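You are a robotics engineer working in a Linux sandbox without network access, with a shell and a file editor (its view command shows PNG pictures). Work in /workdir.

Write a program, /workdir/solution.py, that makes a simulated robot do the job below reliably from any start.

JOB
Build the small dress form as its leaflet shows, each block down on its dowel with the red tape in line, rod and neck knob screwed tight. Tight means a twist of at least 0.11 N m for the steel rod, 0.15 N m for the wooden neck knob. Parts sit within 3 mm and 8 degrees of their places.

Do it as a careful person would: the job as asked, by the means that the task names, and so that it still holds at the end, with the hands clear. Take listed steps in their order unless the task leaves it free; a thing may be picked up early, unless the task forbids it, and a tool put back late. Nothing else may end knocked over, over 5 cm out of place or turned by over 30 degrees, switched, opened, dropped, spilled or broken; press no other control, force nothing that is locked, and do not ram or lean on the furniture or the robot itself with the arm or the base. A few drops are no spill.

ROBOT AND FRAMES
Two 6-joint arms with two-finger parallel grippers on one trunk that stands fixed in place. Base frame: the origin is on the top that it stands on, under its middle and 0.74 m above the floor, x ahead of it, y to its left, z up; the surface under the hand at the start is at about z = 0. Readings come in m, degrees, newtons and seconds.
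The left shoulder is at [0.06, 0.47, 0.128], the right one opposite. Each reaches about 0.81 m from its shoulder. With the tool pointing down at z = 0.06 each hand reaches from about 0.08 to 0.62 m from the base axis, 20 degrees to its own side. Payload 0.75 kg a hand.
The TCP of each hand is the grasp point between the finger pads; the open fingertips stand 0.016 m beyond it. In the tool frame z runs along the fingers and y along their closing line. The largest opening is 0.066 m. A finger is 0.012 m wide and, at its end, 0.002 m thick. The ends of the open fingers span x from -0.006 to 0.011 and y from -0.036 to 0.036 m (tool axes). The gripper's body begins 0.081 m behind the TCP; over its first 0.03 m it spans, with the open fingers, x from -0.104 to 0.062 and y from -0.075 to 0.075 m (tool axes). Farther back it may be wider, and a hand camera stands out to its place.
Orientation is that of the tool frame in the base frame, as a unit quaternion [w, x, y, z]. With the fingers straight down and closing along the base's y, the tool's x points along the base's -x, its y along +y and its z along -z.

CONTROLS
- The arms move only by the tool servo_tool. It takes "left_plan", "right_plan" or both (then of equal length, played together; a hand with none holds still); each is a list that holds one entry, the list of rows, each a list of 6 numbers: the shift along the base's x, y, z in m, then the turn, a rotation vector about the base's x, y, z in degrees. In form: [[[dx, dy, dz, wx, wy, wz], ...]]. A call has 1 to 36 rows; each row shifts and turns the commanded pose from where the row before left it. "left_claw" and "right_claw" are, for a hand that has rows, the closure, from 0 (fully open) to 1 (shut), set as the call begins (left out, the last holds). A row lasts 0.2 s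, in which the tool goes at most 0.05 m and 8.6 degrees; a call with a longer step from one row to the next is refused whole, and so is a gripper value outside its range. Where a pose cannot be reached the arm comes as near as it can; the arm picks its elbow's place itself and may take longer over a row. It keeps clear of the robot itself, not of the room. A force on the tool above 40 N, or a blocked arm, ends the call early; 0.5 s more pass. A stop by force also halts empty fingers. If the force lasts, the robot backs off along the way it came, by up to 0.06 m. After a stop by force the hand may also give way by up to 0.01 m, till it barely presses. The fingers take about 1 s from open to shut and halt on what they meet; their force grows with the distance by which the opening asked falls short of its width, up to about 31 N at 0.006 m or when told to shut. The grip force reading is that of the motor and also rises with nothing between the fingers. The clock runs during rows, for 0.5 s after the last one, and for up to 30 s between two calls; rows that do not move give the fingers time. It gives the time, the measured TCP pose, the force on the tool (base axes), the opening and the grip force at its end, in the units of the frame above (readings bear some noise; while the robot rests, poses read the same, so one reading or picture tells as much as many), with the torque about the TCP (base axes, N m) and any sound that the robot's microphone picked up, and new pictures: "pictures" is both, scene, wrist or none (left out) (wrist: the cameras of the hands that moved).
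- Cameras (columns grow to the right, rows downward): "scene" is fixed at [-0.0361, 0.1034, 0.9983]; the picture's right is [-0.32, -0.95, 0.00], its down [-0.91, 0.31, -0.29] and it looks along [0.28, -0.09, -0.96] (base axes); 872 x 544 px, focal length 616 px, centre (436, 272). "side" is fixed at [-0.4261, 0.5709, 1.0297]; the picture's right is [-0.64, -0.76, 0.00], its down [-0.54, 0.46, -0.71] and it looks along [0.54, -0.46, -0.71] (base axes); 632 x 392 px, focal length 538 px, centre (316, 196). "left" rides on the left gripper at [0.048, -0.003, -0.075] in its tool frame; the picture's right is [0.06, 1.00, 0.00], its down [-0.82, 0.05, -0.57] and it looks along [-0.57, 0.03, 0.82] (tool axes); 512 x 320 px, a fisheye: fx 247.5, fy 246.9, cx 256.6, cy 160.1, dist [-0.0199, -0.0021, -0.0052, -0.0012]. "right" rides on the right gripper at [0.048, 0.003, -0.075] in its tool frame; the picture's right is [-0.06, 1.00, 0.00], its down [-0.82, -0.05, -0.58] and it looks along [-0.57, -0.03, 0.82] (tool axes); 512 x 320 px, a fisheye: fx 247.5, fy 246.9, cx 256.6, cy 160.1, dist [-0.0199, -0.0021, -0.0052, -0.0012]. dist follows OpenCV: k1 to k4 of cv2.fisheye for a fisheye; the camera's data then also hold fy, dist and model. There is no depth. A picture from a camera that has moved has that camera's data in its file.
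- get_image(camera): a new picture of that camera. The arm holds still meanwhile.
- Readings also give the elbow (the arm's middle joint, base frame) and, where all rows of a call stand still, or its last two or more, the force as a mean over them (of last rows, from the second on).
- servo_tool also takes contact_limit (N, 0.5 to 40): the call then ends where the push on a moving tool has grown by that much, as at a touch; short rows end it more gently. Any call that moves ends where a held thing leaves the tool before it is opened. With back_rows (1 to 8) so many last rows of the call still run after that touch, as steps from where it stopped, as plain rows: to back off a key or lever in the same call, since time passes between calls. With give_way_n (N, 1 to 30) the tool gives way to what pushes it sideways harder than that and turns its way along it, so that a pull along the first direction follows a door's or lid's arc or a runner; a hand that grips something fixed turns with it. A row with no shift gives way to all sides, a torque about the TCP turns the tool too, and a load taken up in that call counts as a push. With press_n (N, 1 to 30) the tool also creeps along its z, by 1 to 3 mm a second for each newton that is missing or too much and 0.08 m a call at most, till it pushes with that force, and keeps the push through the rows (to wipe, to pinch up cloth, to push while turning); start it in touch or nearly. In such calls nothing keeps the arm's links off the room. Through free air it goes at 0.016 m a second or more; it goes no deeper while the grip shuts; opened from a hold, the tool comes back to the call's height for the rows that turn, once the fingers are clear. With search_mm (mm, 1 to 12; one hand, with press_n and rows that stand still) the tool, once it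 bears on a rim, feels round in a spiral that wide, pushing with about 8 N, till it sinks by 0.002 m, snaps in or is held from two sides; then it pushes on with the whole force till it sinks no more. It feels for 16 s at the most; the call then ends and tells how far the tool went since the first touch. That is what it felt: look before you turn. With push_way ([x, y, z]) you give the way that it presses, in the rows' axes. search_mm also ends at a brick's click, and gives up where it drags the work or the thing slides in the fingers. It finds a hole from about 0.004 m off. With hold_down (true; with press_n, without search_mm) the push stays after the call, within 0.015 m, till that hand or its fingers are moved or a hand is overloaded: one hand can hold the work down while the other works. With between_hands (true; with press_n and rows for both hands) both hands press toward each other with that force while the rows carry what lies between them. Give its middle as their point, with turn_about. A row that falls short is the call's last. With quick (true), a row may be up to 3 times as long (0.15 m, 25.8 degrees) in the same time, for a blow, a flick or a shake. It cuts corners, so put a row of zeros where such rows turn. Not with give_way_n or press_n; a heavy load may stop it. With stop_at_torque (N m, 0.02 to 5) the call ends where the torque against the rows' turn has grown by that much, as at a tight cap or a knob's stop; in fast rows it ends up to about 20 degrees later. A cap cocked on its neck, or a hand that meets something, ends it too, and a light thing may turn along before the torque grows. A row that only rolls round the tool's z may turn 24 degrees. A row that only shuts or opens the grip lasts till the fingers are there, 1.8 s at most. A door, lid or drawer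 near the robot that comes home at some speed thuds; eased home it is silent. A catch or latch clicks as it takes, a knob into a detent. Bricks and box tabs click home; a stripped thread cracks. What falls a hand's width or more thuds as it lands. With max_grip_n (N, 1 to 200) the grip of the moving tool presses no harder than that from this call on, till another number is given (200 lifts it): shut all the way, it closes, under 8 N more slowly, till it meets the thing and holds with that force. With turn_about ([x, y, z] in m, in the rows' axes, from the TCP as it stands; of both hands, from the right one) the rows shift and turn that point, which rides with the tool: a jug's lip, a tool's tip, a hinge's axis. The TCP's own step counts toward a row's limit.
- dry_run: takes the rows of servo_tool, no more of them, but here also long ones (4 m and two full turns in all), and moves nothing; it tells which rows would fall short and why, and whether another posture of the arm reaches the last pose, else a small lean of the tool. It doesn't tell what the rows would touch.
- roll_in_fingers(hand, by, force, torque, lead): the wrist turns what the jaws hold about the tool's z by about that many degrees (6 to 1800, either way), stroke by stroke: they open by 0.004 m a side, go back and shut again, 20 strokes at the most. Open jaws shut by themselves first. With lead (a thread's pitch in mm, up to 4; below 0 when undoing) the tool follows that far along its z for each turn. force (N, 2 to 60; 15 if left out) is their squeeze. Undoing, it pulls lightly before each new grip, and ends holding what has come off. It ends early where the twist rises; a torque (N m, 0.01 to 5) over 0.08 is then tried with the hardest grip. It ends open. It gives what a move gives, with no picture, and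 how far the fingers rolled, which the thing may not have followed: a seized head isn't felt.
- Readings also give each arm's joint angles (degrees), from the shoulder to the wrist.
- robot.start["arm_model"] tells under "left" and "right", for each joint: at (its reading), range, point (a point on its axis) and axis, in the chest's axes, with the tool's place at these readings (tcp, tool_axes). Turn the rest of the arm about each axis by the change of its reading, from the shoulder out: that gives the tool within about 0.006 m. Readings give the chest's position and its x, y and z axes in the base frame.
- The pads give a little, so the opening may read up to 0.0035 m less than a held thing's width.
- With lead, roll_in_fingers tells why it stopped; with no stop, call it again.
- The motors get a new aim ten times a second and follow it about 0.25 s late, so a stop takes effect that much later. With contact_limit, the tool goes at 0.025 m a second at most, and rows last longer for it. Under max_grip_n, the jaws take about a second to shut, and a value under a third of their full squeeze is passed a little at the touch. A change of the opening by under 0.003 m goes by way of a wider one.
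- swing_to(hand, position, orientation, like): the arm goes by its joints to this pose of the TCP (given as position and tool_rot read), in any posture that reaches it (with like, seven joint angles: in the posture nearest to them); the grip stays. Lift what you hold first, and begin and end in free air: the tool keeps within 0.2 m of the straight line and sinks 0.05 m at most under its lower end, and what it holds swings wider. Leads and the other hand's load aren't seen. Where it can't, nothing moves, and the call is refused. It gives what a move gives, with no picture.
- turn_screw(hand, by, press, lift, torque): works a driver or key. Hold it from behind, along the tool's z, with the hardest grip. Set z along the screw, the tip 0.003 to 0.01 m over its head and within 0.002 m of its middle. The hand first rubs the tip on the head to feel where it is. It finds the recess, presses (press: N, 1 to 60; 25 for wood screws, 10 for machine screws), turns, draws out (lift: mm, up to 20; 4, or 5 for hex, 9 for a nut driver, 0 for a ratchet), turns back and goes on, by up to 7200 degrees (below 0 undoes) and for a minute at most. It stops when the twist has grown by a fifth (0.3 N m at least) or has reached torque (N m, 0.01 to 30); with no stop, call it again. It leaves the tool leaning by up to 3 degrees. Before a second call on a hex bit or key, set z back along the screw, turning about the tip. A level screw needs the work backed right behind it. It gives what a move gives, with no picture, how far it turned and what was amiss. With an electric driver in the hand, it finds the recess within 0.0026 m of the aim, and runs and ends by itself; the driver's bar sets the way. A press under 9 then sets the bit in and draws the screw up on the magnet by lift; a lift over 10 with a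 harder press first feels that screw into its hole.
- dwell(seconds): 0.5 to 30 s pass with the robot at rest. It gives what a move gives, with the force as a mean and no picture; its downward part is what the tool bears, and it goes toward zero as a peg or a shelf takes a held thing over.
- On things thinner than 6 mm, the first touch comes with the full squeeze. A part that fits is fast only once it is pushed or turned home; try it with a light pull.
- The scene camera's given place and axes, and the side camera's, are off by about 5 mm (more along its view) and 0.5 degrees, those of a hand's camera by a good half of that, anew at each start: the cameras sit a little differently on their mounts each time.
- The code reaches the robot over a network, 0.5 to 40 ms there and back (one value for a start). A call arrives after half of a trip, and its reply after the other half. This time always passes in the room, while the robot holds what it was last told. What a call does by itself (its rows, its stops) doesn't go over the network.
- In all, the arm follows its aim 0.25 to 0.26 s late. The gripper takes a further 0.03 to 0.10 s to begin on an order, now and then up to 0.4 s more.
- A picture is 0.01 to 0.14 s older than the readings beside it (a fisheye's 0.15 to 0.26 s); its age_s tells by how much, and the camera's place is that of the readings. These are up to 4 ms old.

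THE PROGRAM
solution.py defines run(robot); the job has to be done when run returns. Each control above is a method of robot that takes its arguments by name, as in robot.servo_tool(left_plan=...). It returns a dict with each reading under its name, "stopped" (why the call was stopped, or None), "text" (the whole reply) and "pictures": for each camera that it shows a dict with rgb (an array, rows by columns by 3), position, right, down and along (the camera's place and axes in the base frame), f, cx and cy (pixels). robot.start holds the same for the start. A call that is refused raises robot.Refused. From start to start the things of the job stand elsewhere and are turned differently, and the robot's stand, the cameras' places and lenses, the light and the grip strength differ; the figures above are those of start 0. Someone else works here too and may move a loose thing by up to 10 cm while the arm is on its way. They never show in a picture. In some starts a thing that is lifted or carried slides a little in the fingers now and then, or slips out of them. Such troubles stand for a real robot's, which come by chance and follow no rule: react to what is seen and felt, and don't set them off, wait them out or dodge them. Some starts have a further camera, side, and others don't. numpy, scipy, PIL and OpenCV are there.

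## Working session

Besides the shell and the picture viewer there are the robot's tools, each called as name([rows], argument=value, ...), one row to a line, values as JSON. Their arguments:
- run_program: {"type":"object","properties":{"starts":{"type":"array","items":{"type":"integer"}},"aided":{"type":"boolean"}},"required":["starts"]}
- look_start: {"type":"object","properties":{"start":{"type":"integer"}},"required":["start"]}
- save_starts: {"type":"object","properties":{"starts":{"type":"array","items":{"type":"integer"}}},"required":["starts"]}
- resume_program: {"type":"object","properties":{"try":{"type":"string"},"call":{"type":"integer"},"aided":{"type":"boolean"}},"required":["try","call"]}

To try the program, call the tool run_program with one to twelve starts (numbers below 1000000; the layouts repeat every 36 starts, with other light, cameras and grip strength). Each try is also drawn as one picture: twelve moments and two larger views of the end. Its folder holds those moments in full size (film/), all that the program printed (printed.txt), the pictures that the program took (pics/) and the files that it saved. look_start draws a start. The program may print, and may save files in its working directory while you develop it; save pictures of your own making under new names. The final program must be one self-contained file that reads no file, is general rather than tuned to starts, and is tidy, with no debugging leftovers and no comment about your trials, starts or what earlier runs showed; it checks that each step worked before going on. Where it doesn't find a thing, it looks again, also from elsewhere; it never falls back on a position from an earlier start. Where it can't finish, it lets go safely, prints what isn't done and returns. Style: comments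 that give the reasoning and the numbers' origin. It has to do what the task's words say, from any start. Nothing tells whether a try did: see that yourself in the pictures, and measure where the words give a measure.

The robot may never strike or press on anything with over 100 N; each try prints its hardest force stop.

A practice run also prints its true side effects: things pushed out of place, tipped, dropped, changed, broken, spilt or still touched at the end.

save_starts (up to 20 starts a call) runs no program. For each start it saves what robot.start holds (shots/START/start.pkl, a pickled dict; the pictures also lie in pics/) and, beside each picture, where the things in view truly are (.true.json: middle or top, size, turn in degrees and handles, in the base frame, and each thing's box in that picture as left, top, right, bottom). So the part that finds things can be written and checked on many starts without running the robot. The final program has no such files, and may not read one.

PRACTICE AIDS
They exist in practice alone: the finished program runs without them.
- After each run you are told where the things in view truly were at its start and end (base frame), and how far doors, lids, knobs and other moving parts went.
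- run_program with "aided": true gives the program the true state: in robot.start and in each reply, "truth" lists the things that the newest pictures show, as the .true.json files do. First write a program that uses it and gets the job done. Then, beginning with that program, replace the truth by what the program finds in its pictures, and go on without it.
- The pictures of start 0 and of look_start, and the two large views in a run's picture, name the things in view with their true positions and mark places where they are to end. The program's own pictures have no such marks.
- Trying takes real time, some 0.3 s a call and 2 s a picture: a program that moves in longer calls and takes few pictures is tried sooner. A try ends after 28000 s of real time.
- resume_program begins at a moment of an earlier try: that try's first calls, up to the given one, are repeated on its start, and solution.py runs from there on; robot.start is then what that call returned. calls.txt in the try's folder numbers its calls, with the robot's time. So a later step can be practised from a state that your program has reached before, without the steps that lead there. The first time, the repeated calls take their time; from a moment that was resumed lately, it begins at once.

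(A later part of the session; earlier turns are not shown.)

```bash
cd /workdir && cat src/a_geometry.py src/b_camera.py
```

```text
"""Builds the small dress form: rod into the foot, riser, five blocks, neck piece, neck knob.

The motors' readings are some degrees off, while a bore has to meet the rod within 2 mm. So the
robot first calibrates its arms and cameras from its own pictures. It then finds each part by
fitting the part's outline to several pictures at once, and plans each grasp and path against a
model of what it has found. Each step is looked at afterwards and done again if it did not work.

Lengths are in m, angles in degrees. A pose is a 4 x 4 matrix; most functions take stacks of them.
"""
import itertools

import cv2
import numpy as np
from scipy.optimize import linear_sum_assignment
from scipy.sparse import coo_matrix
from scipy.sparse.csgraph import connected_components
from scipy.spatial.transform import Rotation

X, Y, Z = 0, 1, 2


class Trouble(Exception):
    """A step did not work; the text says what was seen or felt."""


# ---------------------------------------------------------------------------------- geometry

def turn(axis, degrees):
    angle = np.radians(degrees)
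    pose = np.tile(np.eye(4), np.shape(angle) + (1, 1))
    i, j = (axis + 1) % 3, (axis + 2) % 3
    pose[..., i, i] = pose[..., j, j] = np.cos(angle)
    pose[..., j, i] = np.sin(angle)
    pose[..., i, j] = -np.sin(angle)
    return pose


def shift(x=0.0, y=0.0, z=0.0):
    by = np.stack(np.broadcast_arrays(x, y, z), -1)
    pose = np.tile(np.eye(4), by.shape[:-1] + (1, 1))
    pose[..., :3, 3] = by
    return pose


def inverse(pose):
    return np.linalg.inv(pose)


def carry(pose, points):
    """Points (n x 3) given in the pose's own axes, in the outer ones."""
    return points @ np.swapaxes(pose[..., :3, :3], -1, -2) + pose[..., None, :3, 3]


def nudge(pose, step):
    """The pose after a shift and a turn about its own origin, both in the outer axes."""
    step = np.asarray(step, float)
    out = shift(*(pose[:3, 3] + step[..., :3]).T)
    out[..., :3, :3] = Rotation.from_rotvec(step[..., 3:], degrees=True).as_matrix() @ pose[:3, :3]
    return out


def between(first, second):
    """The step that nudges the first pose onto the second."""
    spin = second[..., :3, :3] @ np.swapaxes(first[..., :3, :3], -1, -2)
    return np.concatenate([second[..., :3, 3] - first[..., :3, 3],
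                           Rotation.from_matrix(spin).as_rotvec(degrees=True)], -1)


def length(vectors):
    return np.sqrt(np.einsum('...i,...i->...', vectors, vectors))


def unit(vectors):
    return vectors / (length(vectors)[..., None] + 1e-12)


def crosser(vectors):
    """The matrices that take the cross product with these vectors from the left."""
    return np.cross(np.eye(3), vectors[..., None, :])


def yaw_of(pose):
    return np.degrees(np.arctan2(pose[..., 1, 0], pose[..., 0, 0]))


def lean_of(pose):
    return np.degrees(np.arccos(np.clip(pose[..., 2, 2], -1, 1)))


def wrapped(degrees):
    return (degrees + 180) % 360 - 180


# -------------------------------------------------------------------------------- kinematics

# Link lengths and joint ranges as robot.start["arm_model"] gives them, without its fixed third
# joint. The left arm counts its three rolling joints the other way round.
UPPER_ARM = np.array([0.05955, 0.0, 0.3])
FOREARM, WRIST_TO_TCP = 0.3, 0.19974
JOINT_AXES = (Z, Y, Y, Z, Y, Z)
JOINT_SIGNS = {'left': np.array([-1, 1, 1, -1, 1, -1]), 'right': np.ones(6)}
# A few degrees inside the ranges, and away from the straight elbow (11 degrees) and the straight
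# wrist (0), where the robot's own solver could swing into another posture.
JOINT_LOW = np.array([-170, -90, 28, -165, 14, -168])
JOINT_HIGH = np.array([170, 67, 168, 165, 122, 168])


def link_poses(shoulder, angles):
    """The poses of the six links, each with its origin on its joint's axis, and of the tool."""
    reaches = (shoulder, None, UPPER_ARM, (0, 0, FOREARM), None, None)
    pose, poses = np.eye(4), []
    for k, (axis, reach) in enumerate(zip(JOINT_AXES, reaches)):
        joint = turn(axis, angles[..., k])
        if reach is not None:
            joint[..., :3, 3] = reach
        pose = pose @ joint
        poses.append(pose)
    return poses + [pose @ shift(z=WRIST_TO_TCP)]


def joint_angles(shoulder, tool):
    """Angles that reach the tool's pose with the elbow up and the wrist bent; nan out of reach."""
    wrist = tool[..., :3, 3] - WRIST_TO_TCP * tool[..., :3, 2] - shoulder
    upper, crook = length(UPPER_ARM), np.arctan2(UPPER_ARM[X], UPPER_ARM[Z])
    cosine = (length(wrist) ** 2 - upper ** 2 - FOREARM ** 2) / (2 * upper * FOREARM)
    bend = np.arccos(np.where(np.abs(cosine) <= 1, cosine, np.nan))
    waist = np.arctan2(wrist[..., Y], wrist[..., X])
    lift = (np.arctan2(length(wrist[..., :2]), wrist[..., Z])
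            - np.arctan2(FOREARM * np.sin(bend), upper + FOREARM * cosine))
    rest = turn(Y, -np.degrees(lift + bend)) @ turn(Z, -np.degrees(waist)) @ tool
    return np.degrees(np.stack([
        waist, lift - crook, bend + crook, np.arctan2(rest[..., 1, 2], rest[..., 0, 2]),
        np.arccos(np.clip(rest[..., 2, 2], -1, 1)), np.arctan2(rest[..., 2, 1], -rest[..., 2, 0])], -1))


def joint_room(angles):
    """Degrees to the nearest joint limit; negative where there is no such posture."""
    return np.nan_to_num(np.minimum(angles - JOINT_LOW, JOINT_HIGH - angles).min(-1), nan=-99)


def pointing(heading, tilt):
    """The tool pointing down, then tilted so that the fingers swing out toward the heading."""
    return turn(Z, heading) @ turn(Y, 180 - np.asarray(tilt))


# ----------------------------------------------------------------------------------- cameras

class Camera:
    """A lens, where it is mounted and, for a hand's camera, the arm that carries it."""

    def __init__(self, name, picture, arm=None):
        self.name, self.arm = name, arm
        self.focal = np.array([picture['f'], picture.get('fy', picture['f'])])
        self.centre = np.array([picture['cx'], picture['cy']]) - 0.5  # to pixel indices
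        self.fisheye = picture.get('dist')
        self.size = np.array(picture['rgb'].shape[1::-1])
        pose = shift(*picture['position'])
        axes = np.array([picture['right'], picture['down'], picture['along']]).T
        pose[:3, :3] = Rotation.from_matrix(axes).as_matrix()
        self.given_mount = inverse(arm.tool_at(arm.motors)) @ pose if arm else pose
        self.mount_error = np.zeros(6)

    @property
    def mount(self):
        return nudge(self.given_mount, self.mount_error)

    def _stretch(self, angle):
        k, a2 = self.fisheye, angle * angle
        return 1 + a2 * (k[0] + a2 * (k[1] + a2 * (k[2] + a2 * k[3])))

    def pixels(self, points):
        """Where points in the camera's axes are seen."""
        if self.fisheye is None:
            scale = 1 / np.maximum(points[..., Z], 1e-3)
        else:
            aside = length(points[..., :2]) + 1e-12
            angle = np.arctan2(aside, points[..., Z])
            scale = angle * self._stretch(np.minimum(angle, 1.3)) / aside
        return points[..., :2] * scale[..., None] * self.focal + self.centre

    def rays(self, pixels):
        """Unit rays in the camera's axes."""
        flat = (pixels - self.centre) / self.focal
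        ahead = np.ones(flat.shape[:-1])
        if self.fisheye is not None:
            angle = seen = length(flat) + 1e-12
            for _ in range(8):
                angle = seen / self._stretch(np.minimum(angle, 1.3))
            ahead = seen / np.tan(angle)
        return unit(np.concatenate([flat, ahead[..., None]], -1))


class View:
    """One picture, the motor angles at its moment and the balls that stand for the arms in it."""

    def __init__(self, camera, rgb, screens):
        self.camera, self.rgb, self.screens = camera, rgb, screens
        self.motors = camera.arm.motors if camera.arm else None
        self.jitter = np.zeros(6)  # what the motors' counting steps leave of this pose's error
        self.corners = None
        self.place()

    def place(self):
        """Works the camera's pose out from the calibration as it stands."""
        arm, self.pose = self.camera.arm, self.camera.mount
        if arm:
            self.pose = nudge(arm.tool_at(self.motors + arm.offsets) @ self.pose, self.jitter)
        self.eye, self.clear_to = self.pose[:3, 3], None

    def pixels(self, points):
        return self.camera.pixels((points - self.eye) @ self.pose[:3, :3])

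    def shows(self, points):
        """Which points are in the picture and not behind an arm."""
        if self.clear_to is None:
            columns, rows = (np.arange(1, size, 3) for size in self.camera.size)
            rays = self.camera.rays(np.stack(np.meshgrid(columns, rows), -1))
            clear_to = np.where(rays[..., Z] > 0.55, 9.0, 0)  # a fisheye's corners are black
            for middle, radius in zip((self.screens[:, :3] - self.eye) @ self.pose[:3, :3], self.screens[:, 3]):
                rim = np.sqrt(max(middle @ middle - (radius + 0.002) ** 2, 0))
                if rim > 0.02:  # nearer than that is only the camera's own housing
                    clear_to[(rays @ middle > rim) & (clear_to > rim)] = rim
            self.clear_to = np.pad(clear_to, 1)
        cell = np.clip(self.pixels(points) / 3 + 1, 0, np.array(self.clear_to.shape[::-1]) - 1).astype(int)
        return length(points - self.eye) + 0.002 < self.clear_to[cell[..., 1], cell[..., 0]]

    def find_corners(self):
        """SIFT features as rays and descriptors; none on the black fingers, which ride along."""
        grey = cv2.cvtColor(self.rgb, cv2.COLOR_RGB2GRAY)
        dark = cv2.morphologyEx(np.uint8(grey < 45), cv2.MORPH_OPEN, np.ones((11, 11)))
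        sift = cv2.SIFT_create(900, contrastThreshold=0.02, enable_precise_upscale=True)
        spots, looks = sift.detectAndCompute(grey, 1 - cv2.dilate(dark, np.ones((15, 15))))
        if looks is None:
            looks = np.zeros((0, 128), np.float32)
        pixels = np.array([spot.pt for spot in spots]).reshape(-1, 2)
        self.corners = self.camera.rays(pixels), np.sqrt(looks / (looks.sum(1, keepdims=True) + 1e-6))


# ------------------------------------------------------------------------------- calibration

# Expected sizes of the errors: the task's figures for the cameras and, for the joints, its
# "2 to 6 degrees" at the hand, most of which arises in the wrist.
JOINT_DOUBT = [1.5, 0.7, 0.7, 4.0, 1.5, 2.0]
HAND_MOUNT_DOUBT = [0.003] * 3 + [0.25] * 3
FIXED_MOUNT_DOUBT = [0.006, 0.006, 0.012] + [0.5] * 3
JITTER_DOUBT = [0.0004] * 3 + [0.07] * 3


def matched_corners(first, second):
    """Index pairs of the features that look alike and agree on one motion of the camera."""
    (rays1, looks1), (rays2, looks2) = first.corners, second.corners
    none = np.zeros((0, 2), int)
    if min(len(rays1), len(rays2)) < 15:
        return none
    unlike = 2 - 2 * looks1 @ looks2.T
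    rows = np.arange(len(rays1))
    best, mutual = unlike.argmin(1), unlike.argmin(0)
    nearest = unlike[rows, best]
    unlike[rows, best] = 4
    clear = (nearest < 0.6 * unlike.min(1)) & (mutual[best] == rows)
    pairs = np.c_[rows, best][clear]
    if len(pairs) < 15:
        return none
    a, b = rays1[pairs[:, 0]], rays2[pairs[:, 1]]
    _, agree = cv2.findEssentialMat(a[:, :2] / a[:, 2:], b[:, :2] / b[:, 2:], np.eye(3),
                                    cv2.RANSAC, 0.99, 0.004, 60)
    return none if agree is None or agree.sum() < 12 else pairs[agree.ravel() > 0]


def sightings(views):
    """Features seen in three views or more, as rows of view number, point number and ray."""
    for view in views:
        if view.corners is None:
            view.find_corners()
    counts = [len(view.corners[0]) for view in views]
    first = np.cumsum([0] + counts)
    links = np.vstack([matched_corners(views[i], views[j]) + first[[i, j]]
                       for i, j in itertools.combinations(range(len(views)), 2)])
    graph = coo_matrix((np.ones(len(links)), links.T), (first[-1], first[-1]))
    point = connected_components(graph, directed=False)[1]
    seen_in = np.repeat(np.arange(len(views)), counts)
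    times = np.bincount(point)
    in_views = np.bincount(np.unique(np.c_[point, seen_in], axis=0)[:, 0])
    keep = ((in_views >= 3) & (in_views >= 0.9 * times))[point]
    rays = np.vstack([view.corners[0] for view in views])
    return seen_in[keep], np.unique(point[keep], return_inverse=True)[1], rays[keep]


def summed(index, values, count):
    """Sums of the values that share an index."""
    picker = coo_matrix((np.ones(len(index)), (index, np.arange(len(index)))), (count, len(index)))
    return (picker @ values.reshape(len(index), -1)).reshape((count,) + values.shape[1:])


def view_levers(views, unknowns):
    """How each view's pose (m, radians) answers to each unknown (m, degrees)."""
    column = {id(values): k for k, (values, _) in enumerate(unknowns)}
    to_radians = np.diag([1, 1, 1] + [np.radians(1)] * 3)
    levers = np.zeros((len(views), 6, len(unknowns), 6))
    for lever, view in zip(levers, views):
        arm, carrier = view.camera.arm, np.eye(3)
        if arm:
            links = link_poses(arm.shoulder, view.motors + arm.offsets)
            carrier = links[-1][:3, :3]
            for k, (link, axis) in enumerate(zip(links, JOINT_AXES)):
                spin = np.radians(link[:3, axis])
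                lever[:, column[id(arm.offsets)], k] = np.r_[np.cross(spin, view.eye - link[:3, 3]), spin]
            lever[:, column[id(view.jitter)]] = to_radians
        lever[:, column[id(view.camera.mount_error)]] = np.kron(np.eye(2), carrier) @ to_radians
    return levers.reshape(6 * len(views), -1)


def calibrate(views):
    """Bundle adjustment of the joints' offsets, the cameras' mounts and the features' places.

    Returns the places of the features that fit."""
    cameras = list(dict.fromkeys(view.camera for view in views))
    unknowns = [(c.mount_error, HAND_MOUNT_DOUBT if c.arm else FIXED_MOUNT_DOUBT) for c in cameras]
    unknowns += [(c.arm.offsets, JOINT_DOUBT) for c in cameras if c.arm]
    unknowns += [(view.jitter, JITTER_DOUBT) for view in views if view.camera.arm]
    trust = np.concatenate([doubt for _, doubt in unknowns]) ** -2.0
    seen_in, point, own_rays = sightings(views)
    if len(point) < 300:
        raise Trouble('the pictures share too few features to calibrate the arms')
    n, m = len(views), point.max() + 1
    focal = np.array([view.camera.focal[0] for view in views])[seen_in]
    places = None
    # The tolerance (pixels) shrinks from that of the raw readings to that of the features.
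    for tolerance in [30] * 3 + [10] * 3 + [3] * 4 + [1] * 5 + [0.6] * 5:
        poses = np.array([view.pose for view in views])[seen_in]
        eyes, rays = poses[:, :3, 3], np.einsum('nij,nj->ni', poses[:, :3, :3], own_rays)
        if places is None:
            across = np.eye(3) * 1.001 - rays[:, :, None] * rays[:, None]
            near = across @ (eyes + 0.4 * rays)[..., None]
            places = np.linalg.solve(summed(point, across, m), summed(point, near, m))[..., 0]
        toward, distance = unit(places[point] - eyes), length(places[point] - eyes)
        miss = length(toward - rays) * focal
        weight = focal / np.hypot(tolerance, miss)
        error = (toward - rays) * weight[:, None]
        by_place = (np.eye(3) - toward[:, :, None] * toward[:, None]) * (weight / distance)[:, None, None]
        by_pose = np.concatenate([-by_place, crosser(rays) * weight[:, None, None]], 2)
        # The places are eliminated first (Schur complement), which leaves a small system.
        give = np.linalg.inv(summed(point, by_place.mT @ by_place, m) + 100 * np.eye(3))
        place_pull = summed(point, by_place.mT @ error[..., None], m)
        coupling = summed(point * n + seen_in, by_place.mT @ by_pose, m * n)
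        coupling = coupling.reshape(m, n, 3, 6).transpose(0, 2, 1, 3).reshape(m, 3, 6 * n)
        passed = (give @ coupling).reshape(3 * m, 6 * n)
        stiffness = np.einsum('ab,aij->aibj', np.eye(n), summed(seen_in, by_pose.mT @ by_pose, n))
        stiffness = stiffness.reshape(6 * n, 6 * n) - coupling.reshape(3 * m, 6 * n).T @ passed
        pull = summed(seen_in, by_pose.mT @ error[..., None], n).ravel() - passed.T @ place_pull.ravel()
        levers = view_levers(views, unknowns)
        now = np.concatenate([values for values, _ in unknowns])
        step = -np.linalg.solve(levers.T @ stiffness @ levers + np.diag(trust), levers.T @ pull + trust * now)
        places = places - (give @ place_pull)[..., 0] - (passed @ (levers @ step)).reshape(m, 3)
        for (values, _), change in zip(unknowns, step.reshape(-1, 6)):
            values += change
        for view in views:
            view.place()
    if np.median(miss) > 1:
        raise Trouble('the pictures do not agree on a calibration of the arms')
    return places[np.bincount(point, miss < 1) >= 3]
```

```bash
cd /workdir && cat src/c_arm.py src/d_parts.py
```

```text
# ---------------------------------------------------------------------------------- the arms

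FULL_OPENING = 0.066
# Degrees by which each joint trails its aim through friction; a little less than it really does,
# so that repeated corrections close in from one side.
FRICTION_LAG = np.array([0.18, 0.38, 0.38, 0.15, 0.15, 0.1])

# The hand as balls (x, y, z, radius) in the tool's axes, after the task's spans: the slide bar,
# the hand camera, the bracket on the side opposite to it, and the motors up to the wrist.
PALM_BALLS = np.array(
    [(x, y, -0.097, 0.019) for x in (-0.014, 0.018) for y in np.linspace(-0.06, 0.06, 5)]
    + [(0.052, 0, -0.083, 0.012)]
    + [(x, y, z, 0.016) for x, z in ((-0.094, -0.109), (-0.075, -0.12)) for y in (-0.011, 0.011)]
    + [(-0.085, 0, -0.137, 0.028), (-0.045, 0, -0.14, 0.026),
       (0, 0, -0.135, 0.033), (0, 0, -0.168, 0.04), (0, 0, -0.2, 0.04)])


def hand_balls(opening):
    """The fingers are wedges, 10 mm wide at the tip, that widen and thicken toward the palm."""
    back = np.array([0.002, 0.008, 0.016, 0.026, 0.039, 0.055, 0.073])
    radius = 0.0022 + 0.135 * back
    edges = (-0.002 - 0.19 * back + radius, 0.008 + 0.28 * back - radius)
    finger = np.vstack([np.c_[x, radius, 0.016 - back, radius] for x in edges]
                       + [(0.013, 0.016, -0.045, 0.009), (0.022, 0.018, -0.059, 0.011)])
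    finger[:, Y] += opening / 2
    return np.vstack([finger, finger * (1, -1, 1, 1), PALM_BALLS])


class Solid:
    """An obstacle: a box whose upright edges may be rounded, up to a full cylinder."""

    def __init__(self, pose, size, rounding=0.0):
        self.into, self.half, self.rounding = inverse(pose), np.array(size) / 2, rounding

    def distance(self, points):
        out = np.abs(points @ self.into[:3, :3].T + self.into[:3, 3]) - self.half
        x, y, z = out[..., X] + self.rounding, out[..., Y] + self.rounding, out[..., Z]
        flat = np.hypot(x.clip(0), y.clip(0)) + np.maximum(x, y).clip(None, 0) - self.rounding
        return np.hypot(flat.clip(0), z.clip(0)) + np.maximum(flat, z).clip(None, 0)


def gap(balls, solids):
    """The least distance between a set of balls (or each of a stack of sets) and the solids."""
    return np.min([(s.distance(balls[..., :3]) - balls[..., 3]).min(-1) for s in solids], 0)


def gap_between(balls, others):
    square = ((balls[..., :3] ** 2).sum(-1)[..., None] + (others[:, :3] ** 2).sum(-1)
              - 2 * balls[..., :3] @ others[:, :3].T)
    return (np.sqrt(square.clip(0)) - balls[..., 3:] - others[:, 3]).min((-1, -2))


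def carry_balls(pose, balls):
    middles = carry(pose, balls[:, :3])
    return np.concatenate([middles, np.broadcast_to(balls[:, 3:], middles.shape[:-1] + (1,))], -1)


class Arm:
    """One arm. Its poses and angles are the true ones, the motors' plus the calibrated offsets."""

    def __init__(self, robot, hand):
        self.robot, self.hand = robot, hand
        self.shoulder = np.round(np.add(robot.start['arm_model'][hand]['point'][1],
                                        robot.start['chest position']), 3)
        self.offsets = np.zeros(6)
        self.other = None
        self.held, self.hold = None, None  # the part in the fingers and its pose in the tool's axes
        self.read(robot.start)
        self.forget_aim()
        self.camera = Camera(hand, robot.start['pictures'][hand], self)

    def read(self, reply):
        angles = np.delete(reply[self.hand + '_joint angles'], 2) * JOINT_SIGNS[self.hand]
        # The angles come rounded to 0.1 degrees; the position, given to 0.1 mm, refines them.
        places = self.tool_at(angles + np.r_[np.zeros((1, 6)), 0.01 * np.eye(6)])[:, :3, 3]
        lever = (places[1:] - places[0]) / 0.01
        miss = reply[self.hand + '_position'] - places[0]
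        self.motors = angles + lever @ np.linalg.solve(lever.T @ lever + 1e-5 * np.eye(3), miss)
        self.opening = reply[self.hand + '_grip_width']

    def forget_aim(self):
        """The robot has set its aim anew, as it does after a stop, to about where the tool is."""
        self.aim, self.bias = self.tool_at(self.motors), np.zeros(6)

    def tool_at(self, angles):
        return link_poses(self.shoulder, angles)[-1]

    def angles_for(self, tool):
        return joint_angles(self.shoulder, tool)

    @property
    def angles(self):
        return self.motors + self.offsets

    @property
    def tool(self):
        return self.tool_at(self.angles)

    def balls(self, angles=None, opening=None, laden=True):
        links = link_poses(self.shoulder, self.angles if angles is None else angles)
        hand = hand_balls(self.opening if opening is None else opening)
        if laden and self.held:
            hand = np.vstack([hand, carry_balls(self.hold, self.held.shape.balls)])
        forearm = np.array([(0, 0, z, 0.04) for z in np.linspace(0, 0.27, 8)])
        upper_arm = np.array([(0, 0, z, 0.045) for z in np.linspace(0.06, 0.29, 5)])
        return np.concatenate([carry_balls(links[-1], hand), carry_balls(links[2], forearm),
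                               carry_balls(links[1], upper_arm)], -2)

    def call(self, control, **arguments):
        reply = getattr(self.robot, control)(**arguments)
        self.read(reply)
        self.other.read(reply)
        return reply

    def send(self, aims, **options):
        """Plays the aims as rows. A call that ends early raises Trouble."""
        for k in range(0, len(aims), 36):
            poses = np.concatenate([[self.aim], aims[k:k + 36]])
            rows = between(poses[:-1], poses[1:]).tolist()
            reply = self.call('servo_tool', **{self.hand + '_plan': [rows]}, **options)
            self.aim = poses[-1]
            if reply['stopped'] or 'out of reach' in reply['text']:
                self.forget_aim()
                raise Trouble(f"the {self.hand} arm stopped: {reply['stopped'] or 'out of reach'}")

    def follow(self, path, learn=True):
        """Goes through the angles, one row each, aiming ahead of each joint by its friction lag.

        In free air, what is left of the error (the sag under a load, mostly) is learnt."""
        steps = np.diff(np.vstack([self.angles, path]), axis=0)
        ahead = FRICTION_LAG * np.clip(steps / 0.08, -1, 1)
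        self.send(self.tool_at(path - self.offsets + self.bias + ahead))
        if learn:
            self.bias = np.clip(self.bias + 0.6 * np.clip(path[-1] - self.angles, -1, 1), -3, 3)

    def travel(self, corners, pace=0.028, learn=True):
        """Along straight lines of joint angles, at most `pace` a row, easing in and out."""
        corners = np.vstack([self.angles, corners])
        path = np.vstack([corners[:1]] + [np.linspace(a, b, 9)[1:] for a, b in zip(corners, corners[1:])])
        tools = self.tool_at(path)
        steps = between(tools[:-1], tools[1:])
        effort = np.max([length(steps[:, :3]) / pace, length(steps[:, 3:]) / 6.5,
                         np.abs(np.diff(path, axis=0)).max(1) / 9], 0)
        effort = np.r_[0, np.cumsum(effort + 1e-9)]
        rows = int(effort[-1]) + (2 if effort[-1] > 0.5 else 1)
        share = np.ones(rows)
        share[[0, -1]] = 0.5
        at = np.cumsum(share) / share.sum() * effort[-1]
        self.follow(np.stack([np.interp(at, effort, joint) for joint in path.T], -1), learn)

    def line(self, tool, pace=0.012, learn=True, start=None):
        """Moves the tool straight to the pose, along the line from `start` if that is given."""
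        start = self.tool if start is None else start
        step = between(start, tool)
        count = int(length(step[:3]) / 0.008 + length(step[3:]) / 4) + 1
        path = self.angles_for(nudge(start, np.linspace(0, 1, count + 1)[1:, None] * step))
        if joint_room(path).min() < -3:
            raise Trouble(f'the {self.hand} arm cannot reach along that line')
        self.travel(path, pace, learn)

    def settle(self, tool, within=0.0006):
        """Closes in on a pose in free air."""
        for attempt in range(10):
            miss = between(self.tool, tool)
            if length(miss[:3]) < within * (1 + attempt / 8) and length(miss[3:]) < 0.7:
                return
            self.line(tool)

    def grip(self, opening, force=200, rows=7):
        closure = float(np.clip(1 - opening / FULL_OPENING, 0, 1))
        self.send(np.array([self.aim] * rows), max_grip_n=force, **{self.hand + '_claw': closure})


def find_route(start, goal, room):
    """Corners of a path of joint angles that keeps 20 mm clear (RRT-Connect, then shortcuts).

    room(angles) gives the clearance. Near its ends the path may be as tight as they are."""
    tight = room(np.array([start, goal])) - 0.002

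    def free(a, b):
        path = np.linspace(a, b, int(np.abs(b - a).max() / 1.5) + 2)
        away = np.abs(path[:, None] - [start, goal]).max(-1)
        return (room(path) >= np.minimum(0.02, (tight + 0.0004 * away).min(-1))).all()

    if free(start, goal):
        return [goal]
    dice = np.random.default_rng(0)
    low = np.maximum(JOINT_LOW, np.minimum(start, goal) - 45)
    high = np.minimum(JOINT_HIGH, np.maximum(start, goal) + 45)
    trees = [[[start]], [[goal]]]  # each node is the whole branch that leads to it

    def nearest(tree, angles):
        return tree[np.argmin(length((np.array([b[-1] for b in tree]) - angles) * [3, 3, 2, 1, 1, 0.5]))]

    for k in range(1500):
        target = dice.uniform(low, high)
        branch = nearest(trees[k % 2], target)
        node = branch[-1] + (target - branch[-1]) * min(1, dice.uniform(5, 40) / length(target - branch[-1]))
        if not free(branch[-1], node):
            continue
        trees[k % 2].append(branch + [node])
        facing = nearest(trees[1 - k % 2], node)
        if free(node, facing[-1]):
            path = (branch + [node] + facing[::-1])[::-1 if k % 2 else 1]
            for _ in range(40):
                i, j = np.sort(dice.choice(len(path) - 1, 2, replace=False))
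                a, b = (path[c] + dice.random() * (path[c + 1] - path[c]) for c in (i, j))
                if free(a, b):
                    path[i + 1:j + 1] = [a, b]
            return path[1:]
    raise Trouble('there is no free path for the arm')


# --------------------------------------------------------------------------------- the parts

BORE = 0.0055  # radius
DOWEL = np.array([(0, 2.5), (3, 2.5), (5.5, 2.5), (8, 1.2)]) / 1000  # height and radius
DOWEL_X, TAPE_HALF, BAND_HALF = 0.02, 0.002, 0.0015


class Shape:
    """A part's form, with z along its bore from its underside and, for a block, x toward its dowel.

    The profile lists rings (mm): height and radius, or height, half length, half depth and the y of
    the middle. From it come short edges that may show in a picture, spots of known material and
    balls for the clearance checks."""

    def __init__(self, profile, material, band=None, dowel=False):
        rings = np.array(profile) / 1000
        self.is_block = rings.shape[1] == 4
        self.rings = rings if self.is_block else np.c_[rings, rings[:, 1], 0 * rings[:, 1]]
        self.height, self.radius, self.depth = self.rings[:, :3].max(0)
        self.material, self.top = material, self.height + dowel * DOWEL[-1, 0]
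        self.edges, self.spots = [], {}
        stripes = [band[1] / 1000 + side * BAND_HALF for side in (-1, 1)] if band else []
        levels = np.unique(np.r_[rings[:, 0], stripes])
        levels = np.unique(np.concatenate([np.linspace(a, b, int((b - a) / 0.006) + 2)
                                           for a, b in zip(levels, levels[1:])]))
        skin = self.ring(levels)
        if skin[-1, 1] > 2 * BORE:
            skin = np.vstack([(0, BORE, BORE, 0), skin, (self.height, BORE, BORE, 0)])
        faces = self.add_skin(skin, stripes)
        if self.is_block:
            self.spots['wood'], faces = faces[[0, -1]], faces[1:-1]
            self.spots['red'] = self.meridian(levels, 0)[:, [0, 2]]
            self.edges += [(self.meridian(levels, side * TAPE_HALF), True) for side in (-1, 1)]
        if band:
            row = np.searchsorted(levels, band[1] / 1000) - 1
            self.spots[band[0]], faces = faces[row], np.delete(faces, row, 0)
        if dowel:
            self.add_skin(np.c_[DOWEL, DOWEL[:, 1], 0 * DOWEL[:, 1]], [], (DOWEL_X, 0, self.height))
        # What is thinner than the bore is bare steel, which mirrors whatever is around it.
        self.spots[material] = faces[length(faces[..., 0, :2]) > 1.5 * BORE]
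        self.drawn = np.concatenate([np.broadcast_to(drawn, e.shape[:-2]).ravel() for e, drawn in self.edges])
        self.edges = np.concatenate([e.reshape(-1, 4, 3) for e, _ in self.edges])
        self.balls = self.cover()

    def ring(self, z):
        return np.stack([np.interp(z, self.rings[:, 0], column) for column in self.rings.T], -1)

    def add_skin(self, rings, stripes, origin=(0, 0, 0)):
        """Adds a mesh's edges as middle, span and the normals on both sides; returns its faces."""
        around = np.linspace(0, 2 * np.pi, 4 * int(3 + 200 * rings[:, 1].max()) + 1)
        z, a, b, y = rings.T[..., None]
        mesh = np.stack([a * np.cos(around), y + b * np.sin(around), z + 0 * around], -1) + origin
        hoop, rib = np.diff(mesh, axis=1), np.diff(mesh, axis=0)
        normal = unit(np.cross(hoop[1:] + hoop[:-1], rib[:, 1:] + rib[:, :-1]))
        cap = np.broadcast_to((0.0, 0.0, 1.0), normal[:1].shape)
        below, above = np.vstack([-cap, normal]), np.vstack([normal, cap])
        middle = mesh[:, :-1] + hoop / 2
        drawn = ((below * above).sum(-1) < 0.6) | np.isin(z, stripes)
        drawn[[0, -1]] = True
        self.edges.append((np.stack([middle, hoop, below, above], 2), drawn))
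        self.edges.append((np.stack([(mesh[:-1] + rib / 2)[:, 1:], rib[:, 1:], normal,
                                     np.roll(normal, -1, 1)], 2), False))
        return np.stack([(middle[1:] + middle[:-1]) / 2, normal], 2)

    def meridian(self, levels, x):
        """Edges down the front, where the tape runs."""
        z, _, b, y = self.ring(levels).T
        line = np.c_[x + 0 * z, y - b, z]
        span = np.diff(line, axis=0)
        normal = unit(np.cross((1, 0, 0), span))
        return np.stack([line[:-1] + span / 2, span, normal, normal], 1)

    def cover(self):
        """Balls just inside the skin."""
        size, balls = min(0.007, 0.4 * self.depth), []
        for z, a, b, y in self.ring(np.linspace(size, self.height - size, int(self.height / 0.014) + 1)):
            around = np.linspace(0, 2 * np.pi, 4 * int(a / 0.012) or 1, endpoint=False)
            a, b = max(a - size, 0), max(b - size, 0)
            balls += [(a * np.cos(k), y + b * np.sin(k), z, size) for k in around]
        return np.array(balls)

    def contains(self, points):
        """Whether the points lie more than a hair inside."""
        _, a, b, y = np.moveaxis(self.ring(points[..., Z]), -1, 0)
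        return ((np.hypot(points[..., X] / a, (points[..., Y] - y) / b) < 0.96)
                & (np.abs(2 * points[..., Z] - self.height) < self.height - 0.001))


class Part:
    def __init__(self, name, *form, **marks):
        self.name, self.shape = name, Shape(*form, **marks)
        self.pose = None

    @property
    def middle(self):
        return (self.pose @ shift(z=self.shape.height / 2))[:3, 3]


def leaflet_parts():
    """The parts in the leaflet's order, with their profiles as measured in calibrated pictures."""
    return [
        Part('foot', [(0, 64), (6, 64), (9, 61), (14, 38), (22, 12), (22.1, 4), (34, 4)], 'black'),
        Part('rod', [(0, 12.8), (22, 12.8), (22.1, 5), (254, 5), (258, 3), (274, 3)], 'brass'),
        Part('riser', [(0, 15), (8, 15), (12, 10), (20, 10), (24, 19), (32, 19)], 'walnut'),
        Part('hip block', [(0, 43, 26, 0), (10, 45, 27, 0), (20, 46, 28, 0), (30, 45.5, 27.5, 0), (38, 44.5, 27, 0)],
             'linen', band=('blue', 20), dowel=True),
        Part('high hip block', [(0, 44.5, 27, 0), (11, 42, 26, 0), (22, 38, 24, 0), (32, 34.5, 23, 0)],
             'linen', dowel=True),
        Part('waist block', [(0, 34.5, 23, 0), (12, 31, 21, 0), (24, 32, 21, 0), (35, 34.5, 23, 0)],
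             'linen', band=('green', 16), dowel=True),
        Part('bust block', [(0, 34.5, 23, 0), (11, 37, 26, 0), (22, 40, 27.5, 0), (34, 41, 27, 0), (45, 41.5, 25.5, 0)],
             'linen', band=('yellow', 24), dowel=True),
        Part('shoulder block', [(0, 41.5, 25.5, 0), (8, 44, 24, 0), (16, 46, 22, 0), (24, 42, 19, 0), (32, 28, 16, 0), (38, 15, 14, 0)], 'linen'),
        Part('neck piece', [(0, 13.5), (18, 13.5)], 'linen'),
        Part('neck knob', [(0, 14), (10, 14), (15, 11), (19, 4), (21, 4), (25, 6.5), (29, 2)], 'walnut')]
```

```bash
cd /workdir && cat src/e_sight.py src/e_spot.py src/f_bench.py
```

```text
# ---------------------------------------------------------------- fitting a part to pictures

def in_sight(view, shape, pose, points, others):
    """Which of a part's points are in the picture and not behind itself, the others or an arm."""
    places = carry(pose, points)
    toward, seen = unit(view.eye - places), view.shows(places)
    steps = np.array([0.002, 0.005, 0.009, 0.014, 0.02, 0.028, 0.04])[:, None]
    seen &= ~shape.contains(points[:, None] + steps * (toward @ pose[:3, :3])[:, None]).any(1)
    for other in others:
        nearest = ((other.middle - places) * toward).sum(1)
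        if length(places + nearest.clip(0)[:, None] * toward - other.middle).min(initial=1) < 0.07:
            along = np.maximum(nearest[:, None] + np.linspace(-0.045, 0.045, 10), 0.003)
            probes = carry(inverse(other.pose), places[:, None] + along[..., None] * toward[:, None])
            seen &= ~other.shape.contains(probes).any(1)
    return seen


def picked(view, pixels):
    flat = pixels.reshape(len(pixels), -1, 2).astype(np.float32)
    colours = cv2.remap(view.rgb, flat, None, cv2.INTER_LINEAR, borderMode=cv2.BORDER_REPLICATE)
    return colours.reshape(pixels.shape[:-1] + (3,)).astype(np.float32)


def edge_evidence(view, shape, pose, others, reach):
    """Looks across each edge that should show, `reach` pixels to either side.

    Gives for each edge: its weight, its shift (pixels) per shift and turn of the part about its
    middle and, step by step, the strength (0 to 1) and exact offset of a colour change there."""
    toward = carry(inverse(pose), view.eye[None]) - shape.edges[:, 0]
    facing = (shape.edges[:, 2:] @ toward[..., None])[..., 0] > 0
    edges = shape.edges[np.where(shape.drawn, facing.any(1), facing[:, 0] != facing[:, 1])]
    edges = edges[in_sight(view, shape, pose, edges[:, 0], others)]
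    if not len(edges):
        return None
    places, span = carry(pose, edges[:, 0]), edges[:, 1] @ pose[:3, :3].T
    pixels = view.pixels(places + 1e-4 * np.eye(4, 3)[:, None])
    pixels, slopes = pixels[3], (pixels[:3] - pixels[3]) / 1e-4
    along = np.einsum('ink,ni->nk', slopes, span)
    size = length(along)
    across = unit(along)[:, ::-1] * [1, -1]
    push = np.einsum('ink,nk->ni', slopes, across)
    lever = np.c_[push, np.radians(np.cross(places - (pose @ shift(z=shape.height / 2))[:3, 3], push))]
    offsets = np.arange(-reach - 2, reach + 3)
    lanes = unit(along)[:, None] * (np.clip(size, 2, 8)[:, None] * np.linspace(-0.4, 0.4, 4))[..., None]
    colours = picked(view, (pixels[:, None] + offsets[:, None] * across[:, None])[:, :, None] + lanes[:, None])
    # Hue counts more than brightness, which shadows and the weave change as well.
    colours = colours @ np.float32([[0.33, 1.6, 0.8], [0.33, -1.6, 0.8], [0.33, 0, -1.6]])
    mean = colours.mean(2)
    change = length(mean[:, 2:] - mean[:, :-2])
    before, here, after = change[:, :-2], change[:, 1:-1], change[:, 2:]
    askew = length(colours[:, 2:-2, 3] - colours[:, 2:-2, 0]) * 2.5 / np.clip(size, 2, 8)[:, None]
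    strength = here ** 2 / (here ** 2 + 4 * askew ** 2 + (5 + 0.06 * mean[:, 2:-2, 0]) ** 2)
    strength *= (here > before) & (here >= after)
    exact = offsets[2:-2] + np.clip(0.5 * (after - before) / (2 * here - before - after + 1e-6), -1, 1)
    return np.minimum(size, 6) / 6, lever, strength, exact


def fit(shape, pose, views, doubt, others=(), rounds=4):
    """Lays the part's edges over those in the pictures. Returns the pose and the share that match.

    doubt is how far off the given pose may be: shifts and turns about the part's middle, in the
    base's axes. The first round searches that range at random; the later ones only refine."""
    lift = shift(z=shape.height / 2)
    given = middle = pose @ lift
    doubt, dice = np.maximum(doubt, 1e-6), np.random.default_rng(0)
    for k in range(rounds):
        sharpest = max(view.camera.focal[0] / length(view.eye - middle[:3, 3]) for view in views)
        reach = 5 if k else int(np.clip(4 + 2.5 * doubt[:3].max() * sharpest, 6, 40))
        found = [edge_evidence(view, shape, middle @ inverse(lift), others, reach) for view in views]
        if not any(found):
            return pose, 0.0
        weight, lever, strength, exact = (np.concatenate(c) for c in zip(*filter(None, found)))
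        rows, step = np.arange(len(weight)), np.zeros(6)
        for spread in () if k else (1, 0.4, 0.15):
            blur = max(1.0, 0.12 * spread * reach)
            pull = np.pad(cv2.GaussianBlur(strength, (0, 1), blur) * 2.5 * blur, ((0, 0), (1, 1))).clip(0, 1)
            tries = step + np.r_[np.zeros((1, 6)), dice.normal(size=(300, 6)) * doubt * spread]
            columns = np.clip(tries @ lever.T + reach + 1.5, 0, 2 * reach + 2).astype(int)
            step = tries[np.argmax(pull[rows, columns] @ weight / weight.sum() - 0.002 * length(tries / doubt) ** 2)]
        for blur in (1.5, 1.2, 1.0, 1.0):
            match = strength * np.exp(-0.5 * ((exact - (lever @ step)[:, None]) / blur) ** 2)
            best = match.argmax(1)
            trusted = lever.T * weight * match[rows, best] / 0.5 ** 2
            step = np.linalg.solve(trusted @ lever + np.diag(doubt ** -2),
                                   trusted @ exact[rows, best] - between(given, middle) / doubt ** 2)
        middle = nudge(middle, step)
    return middle @ inverse(lift), match[rows, best] @ weight / (weight.sum() + 2)


# ------------------------------------------------------------------- finding the loose parts

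CELL = 0.003
TABLE_GRID = np.stack(np.meshgrid(np.arange(-0.06, 0.6, CELL), np.arange(-0.6, 0.6, CELL), 0.0,
                                  indexing='ij'), -1)[:, :, 0]
BOARD_SIZES, BOARD_HEIGHT = ((0.24, 0.24), (0.2, 0.16)), 0.012
# Tints (see below) against the table top's, and how far they scatter.
MATERIALS = {'linen': (0.13, -0.21, -0.5), 'walnut': (0.32, -0.25, -1.1),
             'black': (0.04, 0.01, -1.0), 'brass': (0.33, -1.0, -0.9)}
SCATTER = np.array([0.15, 0.25, 0.7])


def tints(rgb):
    """Logarithms of red over green, blue over green and brightness: exposure and cast only add to them."""
    return np.log(rgb + np.float32(8)) @ np.float32([[1, 0, 1 / 3], [-1, -1, 1 / 3], [0, 1, 1 / 3]])


def table_tint(view):
    """The tint of the pale grey table in this view, or None if it shows too little of it."""
    points = TABLE_GRID[40:130:3, 70:330:3].reshape(-1, 3)
    seen = tints(picked(view, view.pixels(points)))[view.shows(points)]
    seen = seen[(length(seen[:, :2]) < 0.25) & (seen[:, 2] > 4.4)]
    return np.median(seen, 0) if len(seen) > 30 else None


def worth(view, points):
    """How well the view shows these points from above, 0 to 1."""
    toward = view.eye - points
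    return view.shows(points) * np.clip(view.camera.focal[0] * toward[..., Z] / length(toward) ** 2 / 700, 0, 1)


def top_view(views, z):
    """The tints in the plane at that height, as the median of the views. What lies in it is sharp."""
    points = TABLE_GRID + (0, 0, z)
    weights, seen = [], []
    for view in views:
        table = table_tint(view)
        if table is not None:
            burnt_out = table[2] > 5.53
            weights.append(np.float32(worth(view, points) * (0.3 if burnt_out else 1)))
            seen.append(tints(picked(view, view.pixels(points))) - table)
    if not seen:
        raise Trouble('no picture shows the table')
    share = weights = np.array(weights)
    seen = np.array(seen)
    for _ in range(4):
        median = np.einsum('vij,vijc->ijc', share, seen) / (share.sum(0)[..., None] + 1e-6)
        share = weights / (0.1 + length(seen - median))
    return median


def blurred(plane, width):
    return cv2.GaussianBlur(np.float32(plane), (0, 0), width / CELL)


def peaks(plane, spacing, count):
    """The cells of the highest peaks."""
    size = 2 * int(spacing / CELL) + 1
    cells = np.argwhere((plane >= cv2.dilate(plane, np.ones((size, size)))) & (plane > 0))
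    return [tuple(cell) for cell in sorted(cells, key=lambda cell: -plane[tuple(cell)])[:count]]


def find_boards(plane, area):
    """The poses at which the boards' rectangles cover the most tan and the least of anything else."""
    tan, boards = np.float32(area * np.clip((plane[..., 0] - plane[..., 1]) / 0.5, 0, 1) - 0.5), []
    reach = np.stack(np.meshgrid(*[np.arange(-55, 56) * CELL] * 2, 0.0, indexing='ij'), -1)[:, :, 0]
    for size in BOARD_SIZES:
        options = []
        for yaw in range(-20, 21, 2):
            cover = cv2.filter2D(tan, -1, np.float32(Solid(turn(Z, yaw), size + (1,)).distance(reach) < 0))
            options.append((cover.max(), yaw, *TABLE_GRID.reshape(-1, 3)[cover.argmax(), :2]))
        _, yaw, x, y = max(options)
        boards.append(Solid(shift(x, y) @ turn(Z, yaw), size + (2 * BOARD_HEIGHT,)))
        tan[boards[-1].distance(TABLE_GRID) < 0.05] = -0.5
    return boards


def leads(views, area, boards):
    """Places that may be parts: dark spots of a bore's size, and blobs that differ from their ground."""
    levels = np.arange(BOARD_HEIGHT, 0.061, 0.008)
    planes = [top_view(views, z) for z in levels]
    dark = np.array([blurred(plane[..., 2], 0.007) - blurred(plane[..., 2], 0.0025) for plane in planes])
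    inside = np.min([board.distance(TABLE_GRID) for board in boards], 0)
    odd = []
    for ground in (inside < 0, inside > 0):
        usual = np.median(planes[0][ground & area], 0)
        plain = ground & (length(planes[0] - usual) < 0.25)
        usual = (blurred(planes[0] * plain[..., None], 0.04) + 0.01 * usual) / (blurred(plain, 0.04)[..., None] + 0.01)
        odd.append(length((planes[0] - usual) * (2, 2, 1)))
    odd = np.where(np.abs(inside) < 0.005, np.min(odd, 0), np.where(inside < 0, *odd)).clip(0, 0.6) * area
    bores = [TABLE_GRID[cell] + (0, 0, levels[dark[:, cell[0], cell[1]].argmax()])
             for cell in peaks((dark.max(0) - 0.1) * area, 0.02, 12)]
    blobs = [TABLE_GRID[cell] + (0, 0, BOARD_HEIGHT * (inside[cell] < 0))
             for cell in peaks(blurred(odd, 0.008) - 0.15, 0.02, 16)]
    return bores, blobs


def likeness(shape, pose, views, others):
    """How much the part's sides have their material's colour in the pictures, 0 to 1."""
    seen = []
    for view in views:
        spots, table = shape.spots[shape.material], table_tint(view)
        spots = spots[(unit(carry(inverse(pose), view.eye[None]) - spots[:, 0]) * spots[:, 1]).sum(1) > 0.3, 0]
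        spots = spots[in_sight(view, shape, pose, spots, others)]
        if len(spots) and table is not None:
            seen.append(tints(picked(view, view.pixels(carry(pose, spots)))) - table)
    if not seen:
        return 0.5
    return np.exp(-0.5 * length((np.median(np.vstack(seen), 0) - MATERIALS[shape.material]) / SCATTER) ** 2)


def best_views(views, point, count):
    around = point + 0.02 * np.r_[np.eye(3), -np.eye(3)]
    ranked = sorted(((worth(view, around).mean(), view) for view in views), key=lambda pair: -pair[0])
    return [view for value, view in ranked[:count] if value > 0]


def contest(guesses, views, others, spread):
    """Fits the guessed (part, pose) pairs in rounds, each with fewer of them and more views.

    Returns (score, part, pose) for the best of each part that lasts to the end."""
    for count, doubt, rounds, kept in ((4, [spread] * 3 + [9, 9, 18], 1, 0.3),
                                       (6, [0.003] * 3 + [8, 8, 10], 2, 0.4), (9, [0.002] * 3 + [5] * 3, 3, 1)):
        chosen, results = views[:count], []
        for part, pose in guesses:
            pose, score = fit(part.shape, pose, chosen, doubt, others, rounds)
            results.append((score, part, pose))
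        results.sort(key=lambda result: -result[0])
        guesses = [result[1:] for result in results[:max(3, int(kept * len(results)))]]
    return list({part: (score, part, pose) for score, part, pose in results[::-1]}.values())


# --------------------------------------------------------------------------------- the bench

# Joint angles of the right arm; the left one mirrors them. All keep the hand over the standing rod
# (0.286 m) and under the shelf, also on the way from one to the next, so they are safe before
# anything has been found. They swing every joint widely, for the calibration, and show each spot
# of the table five times or more.
PARKED = np.array([0, -32, 112, 0, 42, 0])
TOUR = np.array([
    (-25, -15, 94, 60, 96, 159), (-43, -30, 102, 64, 114, -12), (10, -32, 106, 58, 111, 15),
    (71, -40, 101, 1, 113, 17), (60, 5, 80, -65, 101, 70), (103, -27, 114, -50, 57, 63),
    (73, 28, 43, -68, 105, -45), (75, 14, 64, -61, 101, -158), (75, -40, 96, -35, 93, -77),
    (67, -40, 114, -37, 44, -82), (59, 10, 60, 32, 93, 60), (45, 22, 42, 32, 98, -5)])


class Bench:
    """What the robot knows of its workplace, and its ways of looking and moving about in it."""

    def __init__(self, robot):
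        self.robot = robot
        left, right = self.arms = Arm(robot, 'left'), Arm(robot, 'right')
        left.other, right.other = right, left
        self.scene = Camera('scene', robot.start['pictures']['scene'])
        self.parts = leaflet_parts()

    def look(self, *cameras):
        """The pause is for the pictures' age, up to 0.26 s."""
        self.arms[0].call('dwell', seconds=0.5)
        balls = np.vstack([arm.balls(laden=False) for arm in self.arms])
        return [View(camera, self.robot.get_image(camera=camera.name)['pictures'][camera.name]['rgb'], balls)
                for camera in cameras]

    def first_tour(self):
        """Lifts the fingers straight up, since the rod may stand anywhere, and looks all round."""
        for arm in sorted(self.arms, key=lambda arm: -abs(arm.tool[Y, 3])):
            waist = arm.angles[0]
            lifted = shift(*arm.tool[:2, 3], 0.355) @ pointing(waist, 40) @ turn(Z, waist)
            arm.travel([arm.angles_for(lifted)])
            arm.travel([PARKED])
        views = self.look(self.scene)
        for arm in self.arms:
            for angles in TOUR * JOINT_SIGNS[arm.hand]:
                arm.travel([angles])
                views += self.look(arm.camera)
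            arm.travel([PARKED])
        return views
```

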